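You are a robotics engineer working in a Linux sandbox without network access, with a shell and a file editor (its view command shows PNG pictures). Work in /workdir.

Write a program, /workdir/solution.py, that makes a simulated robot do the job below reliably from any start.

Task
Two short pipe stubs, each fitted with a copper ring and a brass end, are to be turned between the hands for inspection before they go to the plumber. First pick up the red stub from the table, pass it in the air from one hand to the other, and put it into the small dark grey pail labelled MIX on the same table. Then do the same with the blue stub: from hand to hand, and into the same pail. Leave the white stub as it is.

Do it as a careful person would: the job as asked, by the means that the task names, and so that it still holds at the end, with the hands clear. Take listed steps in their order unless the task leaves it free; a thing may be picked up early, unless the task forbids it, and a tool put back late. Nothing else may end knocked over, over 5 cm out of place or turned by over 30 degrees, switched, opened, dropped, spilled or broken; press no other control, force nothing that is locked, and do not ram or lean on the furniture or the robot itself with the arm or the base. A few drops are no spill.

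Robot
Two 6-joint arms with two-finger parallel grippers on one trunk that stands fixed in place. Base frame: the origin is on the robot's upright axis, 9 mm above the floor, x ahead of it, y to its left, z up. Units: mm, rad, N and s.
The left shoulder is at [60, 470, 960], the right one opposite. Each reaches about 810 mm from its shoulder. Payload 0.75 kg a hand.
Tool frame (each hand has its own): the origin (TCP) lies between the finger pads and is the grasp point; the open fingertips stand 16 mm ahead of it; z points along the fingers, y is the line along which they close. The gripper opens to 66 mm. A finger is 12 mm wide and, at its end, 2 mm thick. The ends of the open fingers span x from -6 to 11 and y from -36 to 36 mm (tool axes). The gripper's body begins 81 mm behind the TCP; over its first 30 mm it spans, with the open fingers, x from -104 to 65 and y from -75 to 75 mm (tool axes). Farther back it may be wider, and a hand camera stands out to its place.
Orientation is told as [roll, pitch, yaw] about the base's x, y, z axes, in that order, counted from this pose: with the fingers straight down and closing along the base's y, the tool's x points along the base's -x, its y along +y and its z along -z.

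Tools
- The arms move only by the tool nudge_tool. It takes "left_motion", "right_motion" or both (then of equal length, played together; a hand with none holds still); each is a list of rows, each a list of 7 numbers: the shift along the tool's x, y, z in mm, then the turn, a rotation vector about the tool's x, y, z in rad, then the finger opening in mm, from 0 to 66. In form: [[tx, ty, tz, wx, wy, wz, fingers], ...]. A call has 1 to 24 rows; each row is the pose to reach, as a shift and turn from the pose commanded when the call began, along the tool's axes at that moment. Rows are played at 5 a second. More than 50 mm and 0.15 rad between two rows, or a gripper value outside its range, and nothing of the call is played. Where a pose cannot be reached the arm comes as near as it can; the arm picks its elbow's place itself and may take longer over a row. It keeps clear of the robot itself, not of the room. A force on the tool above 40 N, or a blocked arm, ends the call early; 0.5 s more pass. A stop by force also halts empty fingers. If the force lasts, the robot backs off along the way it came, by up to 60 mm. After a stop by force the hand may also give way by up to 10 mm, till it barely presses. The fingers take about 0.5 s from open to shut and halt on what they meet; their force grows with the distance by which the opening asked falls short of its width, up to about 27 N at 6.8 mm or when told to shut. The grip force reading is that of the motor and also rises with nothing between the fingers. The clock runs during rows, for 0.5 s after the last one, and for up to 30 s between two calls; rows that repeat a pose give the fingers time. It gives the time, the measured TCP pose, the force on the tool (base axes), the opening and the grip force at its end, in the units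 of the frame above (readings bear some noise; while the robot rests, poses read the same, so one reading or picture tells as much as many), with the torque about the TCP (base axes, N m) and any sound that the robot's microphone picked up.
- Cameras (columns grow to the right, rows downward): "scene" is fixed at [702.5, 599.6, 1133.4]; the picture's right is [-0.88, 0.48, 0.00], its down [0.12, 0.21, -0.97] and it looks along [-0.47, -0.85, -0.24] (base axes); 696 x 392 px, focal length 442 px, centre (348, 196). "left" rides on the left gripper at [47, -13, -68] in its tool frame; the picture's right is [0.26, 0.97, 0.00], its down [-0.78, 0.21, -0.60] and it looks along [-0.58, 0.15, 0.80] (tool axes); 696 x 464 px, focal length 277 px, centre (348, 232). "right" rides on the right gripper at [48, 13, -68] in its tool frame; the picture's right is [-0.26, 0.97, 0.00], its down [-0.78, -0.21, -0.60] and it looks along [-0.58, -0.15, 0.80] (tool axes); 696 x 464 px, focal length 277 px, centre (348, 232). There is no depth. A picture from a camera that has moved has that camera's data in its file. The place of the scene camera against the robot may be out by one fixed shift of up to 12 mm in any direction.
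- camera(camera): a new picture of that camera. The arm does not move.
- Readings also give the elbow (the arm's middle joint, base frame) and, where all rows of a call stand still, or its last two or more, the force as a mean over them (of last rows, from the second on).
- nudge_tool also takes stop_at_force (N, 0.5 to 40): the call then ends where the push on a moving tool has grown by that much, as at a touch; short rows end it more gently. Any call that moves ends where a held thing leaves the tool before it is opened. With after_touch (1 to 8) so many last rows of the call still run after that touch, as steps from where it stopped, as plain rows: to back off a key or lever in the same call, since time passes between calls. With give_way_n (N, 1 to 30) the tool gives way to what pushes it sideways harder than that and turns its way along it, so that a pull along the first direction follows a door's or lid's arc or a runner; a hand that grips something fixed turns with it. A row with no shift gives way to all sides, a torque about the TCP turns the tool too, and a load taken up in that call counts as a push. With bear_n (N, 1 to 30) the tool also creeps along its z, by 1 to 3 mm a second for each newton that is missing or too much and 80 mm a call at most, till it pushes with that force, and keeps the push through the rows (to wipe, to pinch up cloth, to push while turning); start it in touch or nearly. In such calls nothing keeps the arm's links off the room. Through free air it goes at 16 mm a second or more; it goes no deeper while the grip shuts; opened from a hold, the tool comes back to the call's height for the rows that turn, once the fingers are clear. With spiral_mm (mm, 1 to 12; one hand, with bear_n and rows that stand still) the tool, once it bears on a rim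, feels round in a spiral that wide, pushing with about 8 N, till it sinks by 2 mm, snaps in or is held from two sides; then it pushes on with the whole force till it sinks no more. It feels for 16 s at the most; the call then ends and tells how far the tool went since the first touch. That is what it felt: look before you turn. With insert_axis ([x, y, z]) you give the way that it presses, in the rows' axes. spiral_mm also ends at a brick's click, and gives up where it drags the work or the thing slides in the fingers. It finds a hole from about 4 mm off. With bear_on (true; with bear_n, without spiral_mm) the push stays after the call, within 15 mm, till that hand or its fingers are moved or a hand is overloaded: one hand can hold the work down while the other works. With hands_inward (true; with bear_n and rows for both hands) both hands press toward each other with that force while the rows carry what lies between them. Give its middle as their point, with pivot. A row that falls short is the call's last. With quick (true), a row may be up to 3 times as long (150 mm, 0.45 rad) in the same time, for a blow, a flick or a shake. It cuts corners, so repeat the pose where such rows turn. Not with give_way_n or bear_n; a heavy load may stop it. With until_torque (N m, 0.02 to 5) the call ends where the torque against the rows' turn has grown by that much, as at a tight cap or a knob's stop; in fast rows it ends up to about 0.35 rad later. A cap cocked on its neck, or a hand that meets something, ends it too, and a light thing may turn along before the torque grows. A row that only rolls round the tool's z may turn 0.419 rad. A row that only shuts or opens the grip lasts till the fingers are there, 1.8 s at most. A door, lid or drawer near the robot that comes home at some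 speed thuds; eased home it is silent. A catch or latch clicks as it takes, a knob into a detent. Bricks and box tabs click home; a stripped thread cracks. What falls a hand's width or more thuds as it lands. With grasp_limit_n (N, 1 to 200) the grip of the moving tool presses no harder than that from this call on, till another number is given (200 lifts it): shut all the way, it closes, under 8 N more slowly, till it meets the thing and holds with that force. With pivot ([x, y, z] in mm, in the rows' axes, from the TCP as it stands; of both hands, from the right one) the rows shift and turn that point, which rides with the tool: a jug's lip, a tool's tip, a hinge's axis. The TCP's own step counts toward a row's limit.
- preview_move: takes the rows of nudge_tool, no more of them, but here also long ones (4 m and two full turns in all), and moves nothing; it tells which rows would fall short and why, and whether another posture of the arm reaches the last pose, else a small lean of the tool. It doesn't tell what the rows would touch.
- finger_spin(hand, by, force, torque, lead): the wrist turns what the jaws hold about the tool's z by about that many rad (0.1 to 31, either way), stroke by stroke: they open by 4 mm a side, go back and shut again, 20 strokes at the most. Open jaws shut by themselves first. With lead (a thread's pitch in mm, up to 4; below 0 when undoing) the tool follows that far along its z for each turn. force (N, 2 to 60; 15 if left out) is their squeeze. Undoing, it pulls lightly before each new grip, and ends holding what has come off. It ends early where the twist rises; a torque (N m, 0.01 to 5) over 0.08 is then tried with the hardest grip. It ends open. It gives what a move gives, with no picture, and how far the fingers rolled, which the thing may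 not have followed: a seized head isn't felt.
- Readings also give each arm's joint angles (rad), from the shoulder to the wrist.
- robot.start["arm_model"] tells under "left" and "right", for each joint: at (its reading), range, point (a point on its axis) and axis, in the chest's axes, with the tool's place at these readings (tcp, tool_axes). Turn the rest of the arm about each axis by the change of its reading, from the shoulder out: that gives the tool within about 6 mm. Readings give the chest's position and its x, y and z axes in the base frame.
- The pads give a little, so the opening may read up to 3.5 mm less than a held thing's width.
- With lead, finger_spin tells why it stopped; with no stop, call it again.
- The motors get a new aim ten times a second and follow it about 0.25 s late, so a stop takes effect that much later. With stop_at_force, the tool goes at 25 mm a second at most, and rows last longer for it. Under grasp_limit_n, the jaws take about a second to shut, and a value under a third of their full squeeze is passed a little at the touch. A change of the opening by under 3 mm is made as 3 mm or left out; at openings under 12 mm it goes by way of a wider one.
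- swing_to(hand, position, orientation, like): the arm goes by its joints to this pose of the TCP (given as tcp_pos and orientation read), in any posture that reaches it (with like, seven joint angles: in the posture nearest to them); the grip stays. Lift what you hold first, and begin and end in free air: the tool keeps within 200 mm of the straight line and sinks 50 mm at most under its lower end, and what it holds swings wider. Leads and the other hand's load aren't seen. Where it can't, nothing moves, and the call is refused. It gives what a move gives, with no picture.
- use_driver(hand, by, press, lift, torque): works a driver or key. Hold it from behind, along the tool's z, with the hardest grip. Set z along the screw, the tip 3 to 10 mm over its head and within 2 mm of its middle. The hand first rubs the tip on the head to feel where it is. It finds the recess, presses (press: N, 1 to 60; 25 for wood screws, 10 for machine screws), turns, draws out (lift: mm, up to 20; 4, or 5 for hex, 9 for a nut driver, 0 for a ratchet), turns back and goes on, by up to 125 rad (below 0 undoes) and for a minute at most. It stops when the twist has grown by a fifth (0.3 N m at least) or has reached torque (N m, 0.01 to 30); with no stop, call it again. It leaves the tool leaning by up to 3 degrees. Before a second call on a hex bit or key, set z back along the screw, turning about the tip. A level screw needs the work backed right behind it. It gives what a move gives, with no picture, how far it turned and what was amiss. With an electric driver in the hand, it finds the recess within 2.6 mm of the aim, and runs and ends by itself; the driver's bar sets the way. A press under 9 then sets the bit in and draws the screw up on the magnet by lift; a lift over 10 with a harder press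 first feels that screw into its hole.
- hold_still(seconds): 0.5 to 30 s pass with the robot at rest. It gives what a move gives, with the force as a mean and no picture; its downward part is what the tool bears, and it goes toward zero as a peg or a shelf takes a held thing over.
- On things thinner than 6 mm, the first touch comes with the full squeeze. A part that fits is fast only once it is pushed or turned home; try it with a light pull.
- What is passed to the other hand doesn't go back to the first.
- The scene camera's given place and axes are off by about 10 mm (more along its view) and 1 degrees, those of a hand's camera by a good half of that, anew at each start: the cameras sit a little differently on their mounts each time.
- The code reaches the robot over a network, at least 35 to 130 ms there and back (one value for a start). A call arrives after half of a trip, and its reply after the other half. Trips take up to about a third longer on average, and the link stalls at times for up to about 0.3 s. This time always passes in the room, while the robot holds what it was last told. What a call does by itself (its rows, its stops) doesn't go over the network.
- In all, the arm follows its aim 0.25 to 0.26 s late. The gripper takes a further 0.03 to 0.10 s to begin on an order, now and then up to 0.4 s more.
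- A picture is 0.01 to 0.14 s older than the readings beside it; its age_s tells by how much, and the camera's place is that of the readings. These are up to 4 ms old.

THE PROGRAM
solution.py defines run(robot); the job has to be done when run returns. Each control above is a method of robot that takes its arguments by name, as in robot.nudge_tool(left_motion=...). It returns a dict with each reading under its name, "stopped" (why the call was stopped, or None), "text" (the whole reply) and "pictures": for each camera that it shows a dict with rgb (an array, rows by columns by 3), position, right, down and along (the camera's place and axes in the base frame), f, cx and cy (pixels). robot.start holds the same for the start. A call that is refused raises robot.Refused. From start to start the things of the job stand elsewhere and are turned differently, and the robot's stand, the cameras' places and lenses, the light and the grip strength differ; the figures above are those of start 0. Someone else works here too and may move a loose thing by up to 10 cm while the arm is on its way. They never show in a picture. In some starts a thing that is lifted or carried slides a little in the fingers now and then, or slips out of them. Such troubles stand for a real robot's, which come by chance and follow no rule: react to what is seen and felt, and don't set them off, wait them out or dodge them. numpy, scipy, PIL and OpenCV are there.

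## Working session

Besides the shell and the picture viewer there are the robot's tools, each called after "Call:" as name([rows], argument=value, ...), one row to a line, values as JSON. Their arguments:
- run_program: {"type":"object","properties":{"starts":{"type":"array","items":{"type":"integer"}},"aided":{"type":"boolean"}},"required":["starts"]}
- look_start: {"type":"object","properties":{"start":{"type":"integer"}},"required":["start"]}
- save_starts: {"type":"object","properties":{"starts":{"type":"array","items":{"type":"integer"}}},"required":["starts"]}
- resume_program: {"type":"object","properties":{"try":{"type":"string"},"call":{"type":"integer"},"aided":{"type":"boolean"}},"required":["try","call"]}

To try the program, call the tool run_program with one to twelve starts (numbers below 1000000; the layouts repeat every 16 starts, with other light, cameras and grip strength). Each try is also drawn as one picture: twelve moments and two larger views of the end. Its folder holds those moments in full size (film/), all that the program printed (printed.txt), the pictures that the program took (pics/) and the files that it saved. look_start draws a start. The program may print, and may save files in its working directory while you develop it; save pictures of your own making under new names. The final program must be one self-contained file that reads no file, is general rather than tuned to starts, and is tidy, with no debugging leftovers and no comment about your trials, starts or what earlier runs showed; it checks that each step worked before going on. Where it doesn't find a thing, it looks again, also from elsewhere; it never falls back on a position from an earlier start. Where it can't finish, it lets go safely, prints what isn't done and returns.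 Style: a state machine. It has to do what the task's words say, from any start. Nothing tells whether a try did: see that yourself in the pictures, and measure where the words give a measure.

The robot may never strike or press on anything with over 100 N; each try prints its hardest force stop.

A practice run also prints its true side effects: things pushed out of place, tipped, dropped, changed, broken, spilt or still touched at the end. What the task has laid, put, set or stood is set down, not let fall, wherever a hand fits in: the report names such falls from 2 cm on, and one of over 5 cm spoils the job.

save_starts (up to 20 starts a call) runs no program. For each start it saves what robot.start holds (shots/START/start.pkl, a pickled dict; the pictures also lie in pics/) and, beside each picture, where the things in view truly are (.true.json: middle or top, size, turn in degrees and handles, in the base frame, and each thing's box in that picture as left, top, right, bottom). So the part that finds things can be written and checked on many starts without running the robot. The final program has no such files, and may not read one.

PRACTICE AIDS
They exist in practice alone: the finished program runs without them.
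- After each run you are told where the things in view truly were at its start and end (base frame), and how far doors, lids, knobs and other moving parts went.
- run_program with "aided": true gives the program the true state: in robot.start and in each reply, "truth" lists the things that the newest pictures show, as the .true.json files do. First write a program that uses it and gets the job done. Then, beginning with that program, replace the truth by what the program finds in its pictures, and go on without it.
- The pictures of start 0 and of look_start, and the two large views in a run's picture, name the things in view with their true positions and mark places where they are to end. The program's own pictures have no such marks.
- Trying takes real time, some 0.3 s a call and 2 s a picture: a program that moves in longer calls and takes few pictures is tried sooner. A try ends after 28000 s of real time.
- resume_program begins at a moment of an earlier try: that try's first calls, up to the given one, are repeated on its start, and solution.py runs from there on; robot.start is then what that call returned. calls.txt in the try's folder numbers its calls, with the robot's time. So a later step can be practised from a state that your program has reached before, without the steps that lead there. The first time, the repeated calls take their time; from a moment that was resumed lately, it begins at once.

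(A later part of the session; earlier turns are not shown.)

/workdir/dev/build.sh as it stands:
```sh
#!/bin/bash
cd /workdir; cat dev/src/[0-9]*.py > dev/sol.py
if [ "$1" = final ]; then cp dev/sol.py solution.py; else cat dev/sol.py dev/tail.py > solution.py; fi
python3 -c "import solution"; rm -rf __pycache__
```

Call:
run_program(starts=[3,11,6,0,102], aided=true)

```text
start 3: the program ran to its end; ended at 411 s after 186 calls; force stops 0; side effects: none; picture: runs/018_start3/film.png
truly, at the start (base frame, mm): pipe stub with ring middle [419.0, 63.0, 776.0], turned 113.0 degrees; mixing pail middle [506.0, -86.0, 829.0], turned 17.0 degrees; pipe stub with ring middle [364.0, 45.0, 776.0], turned -84.0 degrees; socket case right catch middle [296.0, 298.0, 823.0], turned to 0.0 degrees (shut 0.0, open 80.0); pipe stub with ring middle [398.0, -103.0, 776.0], turned -84.0 degrees; socket case lid middle [379.0, 384.0, 839.0], turned to -0.0 degrees (shut 0.0, open 100.0); socket case middle [381.0, 384.0, 796.0], turned -84.0 degrees; socket case left catch middle [281.0, 453.0, 823.0], turned to 0.0 degrees (shut 0.0, open 80.0)
truly, at the end (base frame, mm): pipe stub with ring middle [506.0, -98.0, 780.0], turned 4.0 degrees; mixing pail middle [506.0, -86.0, 829.0], turned 17.0 degrees; pipe stub with ring middle [517.0, -79.0, 793.0], turned 122.0 degrees; socket case right catch middle [296.0, 298.0, 823.0], turned to 0.0 degrees (shut 0.0, open 80.0); socket case lid middle [379.0, 384.0, 839.0], turned to -0.0 degrees (shut 0.0, open 100.0); socket case left catch middle [281.0, 453.0, 823.0], turned to 0.0 degrees (shut 0.0, open 80.0); pipe stub with ring middle [389.0, -111.0, 777.0], turned -71.0 degrees; socket case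 middle [381.0, 384.0, 796.0], turned -84.0 degrees
truly, parts that move: socket case right catch turns from 0 (shut) to 80 (open) degrees: 0 at the start, 0 to 0 on the way, 0 at the end; socket case lid turns from 0 (shut) to 100 (open) degrees: -0 at the start, -0 to -0 on the way, -0 at the end; socket case left catch turns from 0 (shut) to 80 (open) degrees: 0 at the start, 0 to 0 on the way, 0 at the end; marking case lid turns from 0 (shut) to 100 (open) degrees: -0 at the start, -0 to -0 on the way, -0 at the end; marking case left catch turns from 0 (shut) to 80 (open) degrees: 0 at the start, 0 to 0 on the way, 0 at the end
inject A
CARRY: the red stub isn't in the right hand
inject A
CARRY: the blue stub isn't in the right hand
REGRIP: the blue stub needs another grip

start 11: the program ran to its end; ended at 355 s after 195 calls; force stops 0; side effects: none; picture: runs/018_start11/film.png
truly, at the start (base frame, mm): pipe stub with ring middle [375.0, 38.0, 773.0], turned 89.0 degrees; mixing pail middle [508.0, -27.0, 825.0], turned -91.0 degrees; pipe stub with ring middle [330.0, 21.0, 773.0], turned -90.0 degrees; socket case right catch middle [285.0, 279.0, 819.0], turned to 0.0 degrees (shut 0.0, open 80.0); pipe stub with ring middle [351.0, -128.0, 773.0], turned -90.0 degrees; socket case lid middle [376.0, 358.0, 835.0], turned to -0.0 degrees (shut 0.0, open 100.0); socket case middle [378.0, 358.0, 793.0], turned -90.0 degrees; socket case left catch middle [284.0, 435.0, 819.0], turned to 0.0 degrees (shut 0.0, open 80.0)
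truly, at the end (base frame, mm): pipe stub with ring middle [532.0, -13.0, 823.0], turned -131.0 degrees; mixing pail middle [508.0, -27.0, 825.0], turned -91.0 degrees; pipe stub with ring middle [499.0, -15.0, 778.0], turned -141.0 degrees; socket case right catch middle [285.0, 279.0, 819.0], turned to 0.0 degrees (shut 0.0, open 80.0); socket case lid middle [376.0, 358.0, 835.0], turned to -0.0 degrees (shut 0.0, open 100.0); socket case left catch middle [284.0, 435.0, 819.0], turned to 0.0 degrees (shut 0.0, open 80.0); pipe stub with ring middle [346.0, -130.0, 773.0], turned -75.0 degrees; socket case middle [378.0, 358.0, 793.0], turned -90.0 degrees
truly, parts that move: socket case right catch turns from 0 (shut) to 80 (open) degrees: 0 at the start, 0 to 0 on the way, 0 at the end; socket case lid turns from 0 (shut) to 100 (open) degrees: -0 at the start, -0 to -0 on the way, -0 at the end; socket case left catch turns from 0 (shut) to 80 (open) degrees: 0 at the start, 0 to 0 on the way, 0 at the end; marking case lid turns from 0 (shut) to 100 (open) degrees: -0 at the start, -0 to -0 on the way, -0 at the end; marking case left catch turns from 0 (shut) to 80 (open) degrees: 0 at the start, 0 to 0 on the way, 0 at the end
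PICK_UP: the left hand didn't get through: stopped in row 9 (left hand): the held thing left the tool; the commanded pose is now the measured one
inject B
TAKE: the red stub isn't where it should be handed over
inject A
CARRY: the blue stub isn't in the right hand

start 6: the program ran to its end; ended at 286 s after 78 calls; force stops 0; side effects: none; picture: runs/018_start6/film.png
truly, at the start (base frame, mm): pipe stub with ring middle [345.0, 86.0, 768.0], turned -87.0 degrees; mixing pail middle [453.0, -108.0, 820.0], turned 32.0 degrees; pipe stub with ring middle [273.0, 35.0, 768.0], turned -66.0 degrees; pipe stub with ring middle [316.0, -116.0, 768.0], turned -87.0 degrees; socket case right catch middle [231.0, 288.0, 814.0], turned to 0.0 degrees (shut 0.0, open 80.0); socket case lid middle [318.0, 371.0, 830.0], turned to -0.0 degrees (shut 0.0, open 100.0); socket case middle [320.0, 371.0, 788.0], turned -87.0 degrees; socket case left catch middle [223.0, 444.0, 814.0], turned to 0.0 degrees (shut 0.0, open 80.0)
truly, at the end (base frame, mm): pipe stub with ring middle [490.0, 104.0, 768.0], turned -171.0 degrees; mixing pail middle [453.0, -108.0, 820.0], turned 32.0 degrees; pipe stub with ring middle [273.0, 35.0, 768.0], turned -66.0 degrees; socket case right catch middle [231.0, 288.0, 814.0], turned to 0.0 degrees (shut 0.0, open 80.0); socket case lid middle [318.0, 371.0, 830.0], turned to -0.0 degrees (shut 0.0, open 100.0); socket case left catch middle [223.0, 444.0, 814.0], turned to 0.0 degrees (shut 0.0, open 80.0); pipe stub with ring middle [316.0, -116.0, 768.0], turned -87.0 degrees; socket case middle [320.0, 371.0, 788.0], turned -87.0 degrees
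truly, parts that move: socket case right catch turns from 0 (shut) to 80 (open) degrees: 0 at the start, 0 to 0 on the way, 0 at the end; socket case lid turns from 0 (shut) to 100 (open) degrees: -0 at the start, -0 to -0 on the way, -0 at the end; socket case left catch turns from 0 (shut) to 80 (open) degrees: 0 at the start, 0 to 0 on the way, 0 at the end; marking case lid turns from 0 (shut) to 100 (open) degrees: -0 at the start, -0 to -0 on the way, -0 at the end; marking case left catch turns from 0 (shut) to 80 (open) degrees: 0 at the start, 0 to 0 on the way, 0 at the end
inject A
CARRY: the red stub isn't in the right hand
CHOOSE: the red stub can't be gripped where it is
CHOOSE: the red stub can't be gripped where it is
CHOOSE: the red stub can't be gripped where it is
CHOOSE: the red stub can't be gripped where it is
CHOOSE: the red stub can't be gripped where it is
CHOOSE: the red stub can't be gripped where it is
CHOOSE: the red stub can't be gripped where it is
CHOOSE: the red stub can't be gripped where it is
CHOOSE: the red stub can't be gripped where it is
Not done: the red stub hasn't been passed on and put into the pail.
Not done: the blue stub hasn't been passed on and put into the pail.

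start 0: the program ran to its end; ended at 593 s after 174 calls; force stops 0; side effects: none; picture: runs/018_start0/film.png
truly, at the start (base frame, mm): pipe stub with ring middle [443.0, 114.0, 761.0], turned -115.0 degrees; mixing pail middle [487.0, -67.0, 814.0], turned -86.0 degrees; pipe stub with ring middle [359.0, 59.0, 761.0], turned -87.0 degrees; socket case right catch middle [301.0, 314.0, 808.0], turned to 0.0 degrees (shut 0.0, open 80.0); pipe stub with ring middle [387.0, -90.0, 761.0], turned -87.0 degrees; socket case lid middle [388.0, 397.0, 824.0], turned to -0.0 degrees (shut 0.0, open 100.0); socket case middle [389.0, 397.0, 781.0], turned -87.0 degrees; socket case left catch middle [292.0, 470.0, 808.0], turned to 0.0 degrees (shut 0.0, open 80.0)
truly, at the end (base frame, mm): pipe stub with ring middle [496.0, -74.0, 766.0], turned -125.0 degrees; mixing pail middle [487.0, -68.0, 814.0], turned -86.0 degrees; pipe stub with ring middle [369.0, 203.0, 762.0], turned -73.0 degrees; socket case right catch middle [301.0, 314.0, 808.0], turned to 0.0 degrees (shut 0.0, open 80.0); socket case lid middle [388.0, 397.0, 824.0], turned to -0.0 degrees (shut 0.0, open 100.0); socket case left catch middle [292.0, 470.0, 808.0], turned to 0.0 degrees (shut 0.0, open 80.0); pipe stub with ring middle [387.0, -90.0, 761.0], turned -87.0 degrees; socket case middle [389.0, 397.0, 781.0], turned -87.0 degrees
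truly, parts that move: socket case right catch turns from 0 (shut) to 80 (open) degrees: 0 at the start, 0 to 0 on the way, 0 at the end; socket case lid turns from 0 (shut) to 100 (open) degrees: -0 at the start, -0 to -0 on the way, -0 at the end; socket case left catch turns from 0 (shut) to 80 (open) degrees: 0 at the start, 0 to 0 on the way, 0 at the end; marking case lid turns from 0 (shut) to 100 (open) degrees: -0 at the start, -0 to -0 on the way, -0 at the end; bit case right catch turns from 0 (shut) to 80 (open) degrees: 0 at the start, 0 to 0 on the way, 0 at the end
inject A
CARRY: the red stub isn't in the right hand
inject A
CARRY: the blue stub isn't in the right hand
CHOOSE: the blue stub can't be gripped where it is
CHOOSE: the blue stub can't be gripped where it is
CHOOSE: the blue stub can't be gripped where it is
CHOOSE: the blue stub can't be gripped where it is
CHOOSE: the blue stub can't be gripped where it is
CHOOSE: the blue stub can't be gripped where it is
CHOOSE: the blue stub can't be gripped where it is
CHOOSE: the blue stub can't be gripped where it is
CHOOSE: the blue stub can't be gripped where it is
Not done: the blue stub hasn't been passed on and put into the pail.

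start 102: the program ran to its end; ended at 377 s after 210 calls; force stops 0; side effects: none; picture: runs/018_start102/film.png
truly, at the start (base frame, mm): pipe stub with ring middle [509.0, -31.0, 771.0], turned -132.0 degrees; mixing pail middle [448.0, -244.0, 823.0], turned -13.0 degrees; pipe stub with ring middle [422.0, -15.0, 771.0], turned -111.0 degrees; pipe stub with ring middle [346.0, -153.0, 771.0], turned -132.0 degrees; socket case right catch middle [572.0, 193.0, 817.0], turned to 0.0 degrees (shut 0.0, open 80.0)
truly, at the end (base frame, mm): pipe stub with ring middle [450.0, -243.0, 775.0], turned -27.0 degrees; mixing pail middle [448.0, -244.0, 823.0], turned -13.0 degrees; pipe stub with ring middle [437.0, -270.0, 821.0], turned 33.0 degrees; pipe stub with ring middle [346.0, -153.0, 771.0], turned -132.0 degrees; socket case right catch middle [572.0, 193.0, 817.0], turned to 0.0 degrees (shut 0.0, open 80.0)
truly, parts that move: socket case right catch turns from 0 (shut) to 80 (open) degrees: 0 at the start, 0 to 0 on the way, 0 at the end; socket case lid turns from 0 (shut) to 100 (open) degrees: -0 at the start, -0 to -0 on the way, -0 at the end; marking case lid turns from 0 (shut) to 100 (open) degrees: -0 at the start, -0 to -0 on the way, -0 at the end; socket case left catch turns from 0 (shut) to 80 (open) degrees: 0 at the start, 0 to 0 on the way, 0 at the end; marking case left catch turns from 0 (shut) to 80 (open) degrees: 0 at the start, 0 to 0 on the way, 0 at the end
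inject A
CARRY: the red stub isn't in the right hand
inject B
TAKE: the blue stub isn't where it should be handed over
PICK_UP: the blue stub isn't between the fingers
PICK_UP: the blue stub isn't between the fingers
PICK_UP: the blue stub isn't between the fingers
```

```bash
cd /workdir/dev && bash build.sh final && wc -l ../solution.py && cat ../solution.py | sed -n 1,420p
```

```text
1837 ../solution.py
"""Pass the red and then the blue pipe stub from hand to hand and set each down in the pail.

Units are mm, rad and N. A pose is a point and a rotation matrix, in the base frame unless
said otherwise.
"""
import enum
import functools
import itertools
import math
from collections import namedtuple

import cv2
import numpy as np
from scipy.spatial import KDTree
from scipy.spatial.transform import Rotation

HANDS = ("left", "right")
UP = np.array([0.0, 0.0, 1.0])
FINGERS_DOWN = np.diag([-1.0, 1.0, -1.0])

# A stub's frame sits in the middle of its brass block; x runs to the open end of the pipe.
BLOCK_HALF, BLOCK_ROUNDING = 11.0, 3.5
NECK_RADIUS = 6.7
PIPE_START, PIPE_END, PIPE_RADIUS = 31.0, 102.0, 8.0
RING_START, RING_END, RING_RADIUS = 37.0, 47.5, 11.0
RING_MIDDLE = (RING_START + RING_END) / 2
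PIPE_MIDDLE = np.array([(RING_END + PIPE_END) / 2, 0.0, 0.0])
STUB_ENDS = np.array([[0.0, 0.0, 0.0], [PIPE_END, 0.0, 0.0]])
UPRIGHT = np.array([[0.0, 0.0, -1.0], [0.0, 1.0, 0.0], [1.0, 0.0, 0.0]])

PAIL_HEIGHT, PAIL_RIM_RADIUS, PAIL_FOOT_RADIUS = 125.0, 72.0, 61.0
PAIL_WALL, PAIL_FLOOR = 4.0, 5.0

# The middle of the ground that both hands reach, and a first guess at a work table's height.
WORK_AREA, USUAL_LEVEL = np.array([390.0, 0.0]), 760.0

WIDE_OPEN = 66.0
FINGERTIP = np.array([2.3, 0.0, 16.5])
PAD = np.array([2.3, 0.0, 11.0])


# ---------------------------------------------------------------- geometry

class Pose(namedtuple("Pose", "p R")):
    def __matmul__(self, other):
        return Pose(self.p + self.R @ other.p, self.R @ other.R)

    def inverse(self):
        return Pose(-self.R.T @ self.p, self.R.T)

    def to_base(self, points):
        return np.asarray(points, float) @ self.R.T + self.p

    def to_local(self, points):
        return (np.asarray(points, float) - self.p) @ self.R

    def shifted(self, shift):
        return Pose(self.p + shift, self.R)

    def advanced(self, distance):
        return self.shifted(distance * self.R[:, 2])


def unit(v):
    return v / np.maximum(np.linalg.norm(v, axis=-1, keepdims=True), 1e-9)


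def turn(vector):
    return cv2.Rodrigues(np.asarray(vector, float))[0]


def turn_vector(matrix):
    return Rotation.from_matrix(matrix).as_rotvec()


def rot_x(angle):
    c, s = math.cos(angle), math.sin(angle)
    return np.array([[1, 0, 0], [0, c, -s], [0, s, c]])


def rot_y(angle):
    c, s = math.cos(angle), math.sin(angle)
    return np.array([[c, 0, s], [0, 1, 0], [-s, 0, c]])


def rot_z(angle):
    c, s = math.cos(angle), math.sin(angle)
    return np.array([[c, -s, 0], [s, c, 0], [0, 0, 1]])


def angle_between(a, b):
    return float(np.arccos(np.clip(unit(a) @ unit(b), -1, 1)))


def axes_along(x_axis, z_hint):
    """Axes with the given x and with z as near to the hint as can be."""
    x = unit(x_axis)
    y = unit(np.cross(z_hint, x))
    return np.column_stack([x, y, np.cross(x, y)])


def between(start, goal, share):
    swing = turn_vector(start.R.T @ goal.R)
    return Pose(start.p + share * (goal.p - start.p), start.R @ turn(share * swing))


def grid(*ranges):
    return np.stack(np.meshgrid(*ranges, indexing="ij"), -1).reshape(-1, len(ranges)).astype(float)


def robust_step(residuals, weights, prior, size, scale):
    """One Gauss-Newton step from zero; gives the step and its covariance."""
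    zero, probes = np.zeros(size), 1e-4 * np.eye(size)
    r, s = residuals(zero), prior(zero)
    jr = np.column_stack([residuals(d) - r for d in probes]) / 1e-4
    js = np.column_stack([prior(d) - s for d in probes]) / 1e-4
    w = weights / (1 + (r / scale) ** 2) ** 2
    covariance = np.linalg.inv(jr.T @ (jr * w[:, None]) + js.T @ js + 1e-6 * np.eye(size))
    return -covariance @ (jr.T @ (w * r) + js.T @ s), covariance


# ---------------------------------------------------------------- pictures

# One finger, as x, distance outward from the inner face of its tip, and z in the tool frame.
FINGER_EDGES = np.array([[[-19.3, 4.7, -30.0], [-2.7, 0.1, 16.0]],
                         [[-0.5, 0.0, 16.5], [5.5, 0.1, 16.8]],
                         [[7.3, 2.3, 16.0], [13.7, 15.6, -15.0]]])
# Its cross-sections: z, least and greatest x, least and greatest distance outward.
FINGER_SECTIONS = np.array([[16.5, -2.7, 7.3, 0.0, 2.3], [-15.0, -14.0, 18.5, 3.0, 15.6],
                            [-36.0, -23.0, 28.0, 5.0, 24.0], [-48.0, -23.0, 28.0, 6.0, 27.0],
                            [-70.0, -19.0, 24.0, 6.0, 28.0]])


def finger_corners(side, width, sections=FINGER_SECTIONS):
    return np.array([[[x, side * (width / 2 + y), z] for x in (x0, x1) for y in (y0, y1)]
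                     for z, x0, x1, y0, y1 in sections])


def sample(image, pixels):
    pixels = np.asarray(pixels, np.float32)
    table = pixels.reshape(-1, pixels.shape[-2], 2)
    values = cv2.remap(image, table, None, cv2.INTER_LINEAR, borderMode=cv2.BORDER_REPLICATE)
    return values.reshape(pixels.shape[:-1] + image.shape[2:])


def ramp(value, low, high):
    return np.clip((value - low) / (high - low), 0, 1)


class View:
    """A picture, the pose of its camera and the pixels that the hand's own fingers leave free."""

    def __init__(self, picture, pose):
        self.pose = pose
        self.f = picture["f"]
        self.centre = np.array([picture["cx"], picture["cy"]]) - 0.5
        self.rgb = cv2.GaussianBlur(np.asarray(picture["rgb"], np.float32), (0, 0), 0.7)
        self.value = self.rgb.max(axis=2)
        self.free = np.zeros(self.value.shape, np.uint8)
        self.free[2:-2, 2:-2] = 1
        logs = np.log(self.rgb + 8)
        self.chroma = logs[..., :2] - logs[..., 1:]

    def tint(self):
        """How far each pixel is from neutral grey; chroma counts from the table's colour."""
        return np.abs(self.chroma + np.float32([0.15, 0.25])).sum(axis=2)

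    def project(self, points):
        local = self.pose.to_local(points)
        return self.centre + self.f * local[..., :2] / np.maximum(local[..., 2:], 2.0)

    def rays(self, pixels):
        flat = (np.asarray(pixels, float) - self.centre) / self.f
        return unit(np.concatenate([flat, np.ones_like(flat[..., :1])], -1) @ self.pose.R.T)

    def on_plane(self, pixels, point, normal):
        """Where the pixels' rays meet a plane; very far away where they miss it."""
        rays = self.rays(pixels)
        nearness = (rays @ normal) / ((point - self.pose.p) @ normal)
        return self.pose.p + rays / np.maximum(nearness, 1e-4)[..., None]

    def normals(self, points, tangents):
        along = unit(self.project(points + 0.1 * tangents) - self.project(points))
        return np.stack([along[..., 1], -along[..., 0]], -1)

    def is_free(self, pixels):
        return sample(self.free, np.round(pixels)) > 0

    def hide(self, corners):
        outline = cv2.convexHull(self.project(corners.reshape(-1, 3)).round().astype(np.int32))
        cv2.fillConvexPoly(self.free, outline, 0)
        cv2.polylines(self.free, [outline], True, 0, 3)

    def hide_fingers(self, tool, width):
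        for side in (-1, 1):
            corners = tool.to_base(finger_corners(side, width))
            for i in range(len(corners) - 1):
                self.hide(corners[i:i + 2])

    def scan_lines(self, pixels, normals, reach):
        """Pixels at half-pixel steps along each normal, and their distances from the middle."""
        offsets = np.arange(-2 * round(reach) - 2, 2 * round(reach) + 3) / 2
        return pixels[:, None] + offsets[:, None] * normals[:, None], offsets

    def strongest_rise(self, profiles, lines, offsets):
        """On each scan line: where its profile rises most, and by how much."""
        free = self.is_free(lines)
        rise = (profiles[:, 4:] - profiles[:, :-4]) * (free[:, 4:] & free[:, :-4])
        nearness = 1 - 0.5 * (offsets[2:-2] / offsets[-1]) ** 2
        best, rows = (rise * nearness).argmax(axis=1), np.arange(len(rise))
        return lines[rows, best + 2], rise[rows, best]

    def sharpen(self, pixels, normals):
        """Moves edge pixels to where the colour is midway between those on the two sides."""
        offsets = np.linspace(-2.5, 2.5, 11)
        colours = sample(self.rgb, pixels[:, None] + offsets[:, None] * normals[:, None])
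        change = colours[:, -1] - colours[:, 0]
        share = np.einsum("nkc,nc->nk", colours - colours[:, :1], change)
        share = np.clip(share / ((change ** 2).sum(axis=1, keepdims=True) + 1), 0, 1)
        shift = 2.5 - 0.25 * (share[:, 1:] + share[:, :-1]).sum(axis=1)
        return pixels + np.clip(shift, -1.2, 1.2)[:, None] * normals


def finger_outline(width):
    points, tangents = [], []
    for side in (-1, 1):
        for (a, b), count in zip((FINGER_EDGES + [0, width / 2, 0]) * [1, side, 1], (14, 6, 12)):
            points.append(a + np.linspace(0.05, 0.95, count)[:, None] * (b - a))
            tangents.append(np.tile(side * unit(b - a), (count, 1)))
    return np.vstack(points), np.vstack(tangents)


def fit_camera_mount(pictures, width, nominal):
    """A hand camera's true pose in its tool frame, from the outline of the black fingers.

    Also gives the share of that outline which was found.
    """
    brightest = np.max([picture["rgb"] for picture in pictures], axis=0)
    view = View(dict(pictures[0], rgb=brightest), nominal)
    light = np.log(view.value + 15)
    points, tangents = finger_outline(width)
    normals = view.normals(points, tangents)
    shift = np.zeros(3)
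    for step, gap in ((2.0, 6.0), (0.5, 2.5)):
        shifts = shift + step * grid(*[np.arange(-11, 12)] * 3)
        pixels = view.project(points - shifts[:, None])
        inside = sample(light, pixels - gap * normals)
        outside = sample(light, pixels + gap * normals)
        merit = np.clip(outside - inside, -1, 1) - ramp(inside, 4.4, 5.0)
        shift = shifts[(merit.mean(axis=1) - 5e-5 * (shifts ** 2).sum(axis=1)).argmax()]

    def project(x):
        view.pose = Pose(nominal.p + x[:3], nominal.R @ turn(x[3:]))
        return view.project(points)

    x = np.r_[shift, 0, 0, 0]
    for reach in (6, 4, 3, 2, 2):
        lines, offsets = view.scan_lines(project(x), normals, reach)
        found, rise = view.strongest_rise(sample(view.value, lines), lines, offsets)
        found = view.sharpen(found, normals)
        x = x + robust_step(lambda d: ((project(x + d) - found) * normals).sum(axis=1),
                            4.0 * (rise > 12), lambda d: (x + d) / np.repeat([6.0, 0.01], 3),
                            6, reach / 1.5)[0]
    miss = np.abs(((project(x) - found) * normals).sum(axis=1))
    return view.pose, float(np.mean((rise > 12) & (miss < 1.0)))


def table_chroma(view, level):
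    """The table's colour as this camera renders it; other colours are judged against it."""
    pixels = view.project(grid(np.arange(280, 560, 8), np.arange(-100, 200, 8), [level]))
    bright = view.is_free(pixels) & (sample(view.value, pixels) > 90)
    unclipped = bright & (sample(view.value, pixels) < 250)
    chosen = unclipped if unclipped.sum() > 0.5 * bright.sum() else bright
    return np.median(sample(view.chroma, pixels)[chosen], axis=0) if chosen.sum() > 50 else None


# ---------------------------------------------------------------- finding a stub

NOTHING, BRASS, PIPE, COPPER = range(4)
Sighting = namedtuple("Sighting", "pose merit doubt")


def place_doubt(covariance):
    return float(np.sqrt(np.linalg.eigvalsh(covariance[:3, :3])[-1]))


def stub_cylinders():
    return ((BLOCK_HALF - 1, PIPE_START, NECK_RADIUS, BRASS),
            (PIPE_START, PIPE_END, PIPE_RADIUS, PIPE),
            (RING_START, RING_END, RING_RADIUS, COPPER))


def material_maps(view, colour):
    """How much each pixel looks like each of a stub's materials."""
    a, b = view.chroma[..., 0], view.chroma[..., 1]
    if colour == "red":
        pipe = np.minimum(ramp(a - 1.2 * b, 0.3, 0.85), ramp(a, 0.1, 0.5))
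    elif colour == "blue":
        pipe = ramp(-a - b, 0.55, 0.92)
    else:
        pipe = np.minimum(ramp(-a - b, 0.08, 0.22), ramp(-a - b, 0.7, 0.5))
        pipe *= ramp(view.value, 70, 110)
    if colour != "white":
        glare = ramp(-b, 0.05, 0.15) * ramp(view.value, 100, 130)
        enclosed = cv2.morphologyEx(pipe, cv2.MORPH_CLOSE, np.ones((33, 33), np.uint8))
        pipe = np.maximum(pipe, np.minimum(glare, enclosed))
    brass = np.minimum(ramp(b, 0.08, 0.4), ramp(b - a, 0.0, 0.2)) * ramp(a, -0.35, -0.2)
    copper = np.minimum(ramp(a, 0.08, 0.3), ramp(a - 1.2 * b, 0.85, 0.3))
    copper = np.minimum(copper, ramp(b - a, 0.2, 0.0))
    return np.dstack([np.zeros_like(a), brass, pipe, copper]).astype(np.float32)


def stub_materials(view, pose, pixels):
    """The material that a stub in this pose shows at each pixel."""
    eye, rays = pose.to_local(view.pose.p), view.rays(pixels) @ pose.R + 1e-9
    half = BLOCK_HALF - 0.15 * BLOCK_ROUNDING
    planes = np.stack([(-half - eye) / rays, (half - eye) / rays])
    spans = [(planes.min(axis=0).max(axis=-1), planes.max(axis=0).min(axis=-1), BRASS)]
    square, dot = (rays[..., 1:] ** 2).sum(axis=-1), rays[..., 1:] @ eye[1:]
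    for start, end, radius, material in stub_cylinders():
        root = np.sqrt(np.maximum(dot ** 2 - square * (eye[1:] @ eye[1:] - radius ** 2), 0))
        ends = np.stack([(start - eye[0]) / rays[..., 0], (end - eye[0]) / rays[..., 0]])
        spans.append((np.maximum((-dot - root) / square, ends.min(axis=0)),
                      np.minimum((-dot + root) / square, ends.max(axis=0)), material))
    nearest, shown = np.full(square.shape, np.inf), np.full(square.shape, NOTHING)
    for enter, leave, material in spans:
        hit = (0 < enter) & (enter < leave) & (enter < nearest)
        nearest[hit], shown[hit] = enter[hit], material
    return shown


def stub_contours(eye):
    """Points and tangents of the lines that may bound a stub's parts, in the stub's frame."""
    points, tangents = [], []
    facing, distance = np.arctan2(eye[2], eye[1]), np.hypot(eye[1], eye[2])
    for start, end, radius, _ in stub_cylinders():
        spread = np.arccos(min(radius / distance, 1.0))
        for angle in (facing - spread, facing + spread):
            for x in np.arange(start + 2, end - 1, 3.0):
                points.append([x, radius * np.cos(angle), radius * np.sin(angle)])
                tangents.append([1, 0, 0])
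    for x, radius in ((PIPE_END, PIPE_RADIUS), (PIPE_START, PIPE_RADIUS),
                      *itertools.product((RING_START, RING_END), (PIPE_RADIUS, RING_RADIUS))):
        for angle in facing + np.arange(20) * np.pi / 10:
            points.append([x, radius * np.cos(angle), radius * np.sin(angle)])
            tangents.append([0, -np.sin(angle), np.cos(angle)])
    core = BLOCK_HALF - BLOCK_ROUNDING
    for axis, first, second in itertools.product(range(3), (-1, 1), (-1, 1)):
        along, u, v = np.roll(np.eye(3), axis, axis=0) * [[1], [first], [second]]
        if (eye @ u > core) != (eye @ v > core):
            sight = eye - core * (u + v)
            outward = unit(abs(sight @ v) * u + abs(sight @ u) * v)
            for t in np.linspace(-core, core, 5):
                points.append(core * (u + v) + BLOCK_ROUNDING * outward + t * along)
                tangents.append(along)
    return np.array(points), np.array(tangents, float)


def stub_edges(view, pose):
    """The contour points that show, their normals in the picture and the materials each side."""
    points, tangents = stub_contours(pose.to_local(view.pose.p))
    pixels = view.project(pose.to_base(points))
    normals = view.normals(pose.to_base(points), tangents @ pose.R.T)
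    depth = view.pose.to_local(pose.to_base(points))[:, 2:]
    gap = np.where(points[:, :1] <= BLOCK_HALF, 2.0, 0.1) * view.f / np.maximum(depth, 20)
    before, after = stub_materials(view, pose, [pixels - gap * normals, pixels + gap * normals])
    keep = (before != after) & view.is_free(pixels)
    return points[keep], normals[keep], before[keep], after[keep]


class StubSearch:
    """Fits the stub of one colour to a view; spill weighs that colour where it shows beside it."""

    def __init__(self, view, colour, spill=1.0):
        self.view, self.spill = view, spill
        self.maps = material_maps(view, colour)
        self.mask = (self.maps[..., PIPE] > 0.5).astype(np.uint8) & view.free
        # Glare and deep shade turn a coloured pipe grey, so grey counts less against it.
        grey = (view.tint() < 0.25) | (view.value < 35)
        self.against = np.where(grey & (colour != "white"), 0.4, 1.0)

    def patches(self, point, normal):
        """The two ends of each pipe-sized patch of the pipe's colour, laid on a plane."""
        count, labels, stats, _ = cv2.connectedComponentsWithStats(self.mask, connectivity=4)
        for label in range(1, count):
            if stats[label, cv2.CC_STAT_AREA] < 30:
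                continue
            rows, columns = np.nonzero(labels == label)
            spots = self.view.on_plane(np.column_stack([columns, rows]), point, normal)
            middle = spots.mean(axis=0)
            axes = np.linalg.eigh(np.cov(spots.T))[1]
            low, high = np.percentile((spots - middle) @ axes, [0.5, 99.5], axis=0)
            if 18 < high[2] - low[2] < 130 and 6 < high[1] - low[1] < 50:
                yield middle + low[2] * axes[:, 2], middle + high[2] * axes[:, 2]

    def merit(self, pose):
        """From 0 to 1: how well the picture's colours agree with a stub in this pose."""
        view = self.view
        box = pose.to_base(grid([-BLOCK_HALF, PIPE_END + 7], [-13, 13], [-13, 13]))
        if view.pose.to_local(box)[:, 2].max() < 20:
            return 0.0
        region = np.zeros_like(view.free)
        cv2.fillConvexPoly(region, cv2.convexHull(view.project(box).astype(np.int32)), 1)
        rows, columns = np.nonzero(region & view.free)
        stride = len(rows) // 2500 + 1
        rows, columns = rows[::stride], columns[::stride]
        shown = stub_materials(view, pose, np.column_stack([columns, rows]))
        likeness, lit = self.maps[rows, columns], view.value[rows, columns] > 60
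        coloured, on_pipe = likeness[:, PIPE] > 0.4, shown == PIPE
        if on_pipe.sum() < 20:
            return 0.0
        hits = (coloured & on_pipe).sum()
        missed = self.against[rows, columns][on_pipe & ~coloured].sum()
        overlap = hits / (hits + missed + self.spill * (coloured & ~on_pipe).sum())
        metal = ((shown == BRASS) | (shown == COPPER)) & lit
        metal_found = (likeness[metal, shown[metal]] > 0.25).sum()
        return float(overlap * min(1.0, 0.2 + 1.6 * (metal_found + 4) / (metal.sum() + 10)))

    def refine(self, pose, belief, reaches):
        """Fits the stub's edges and gives a score and the sighting.
```

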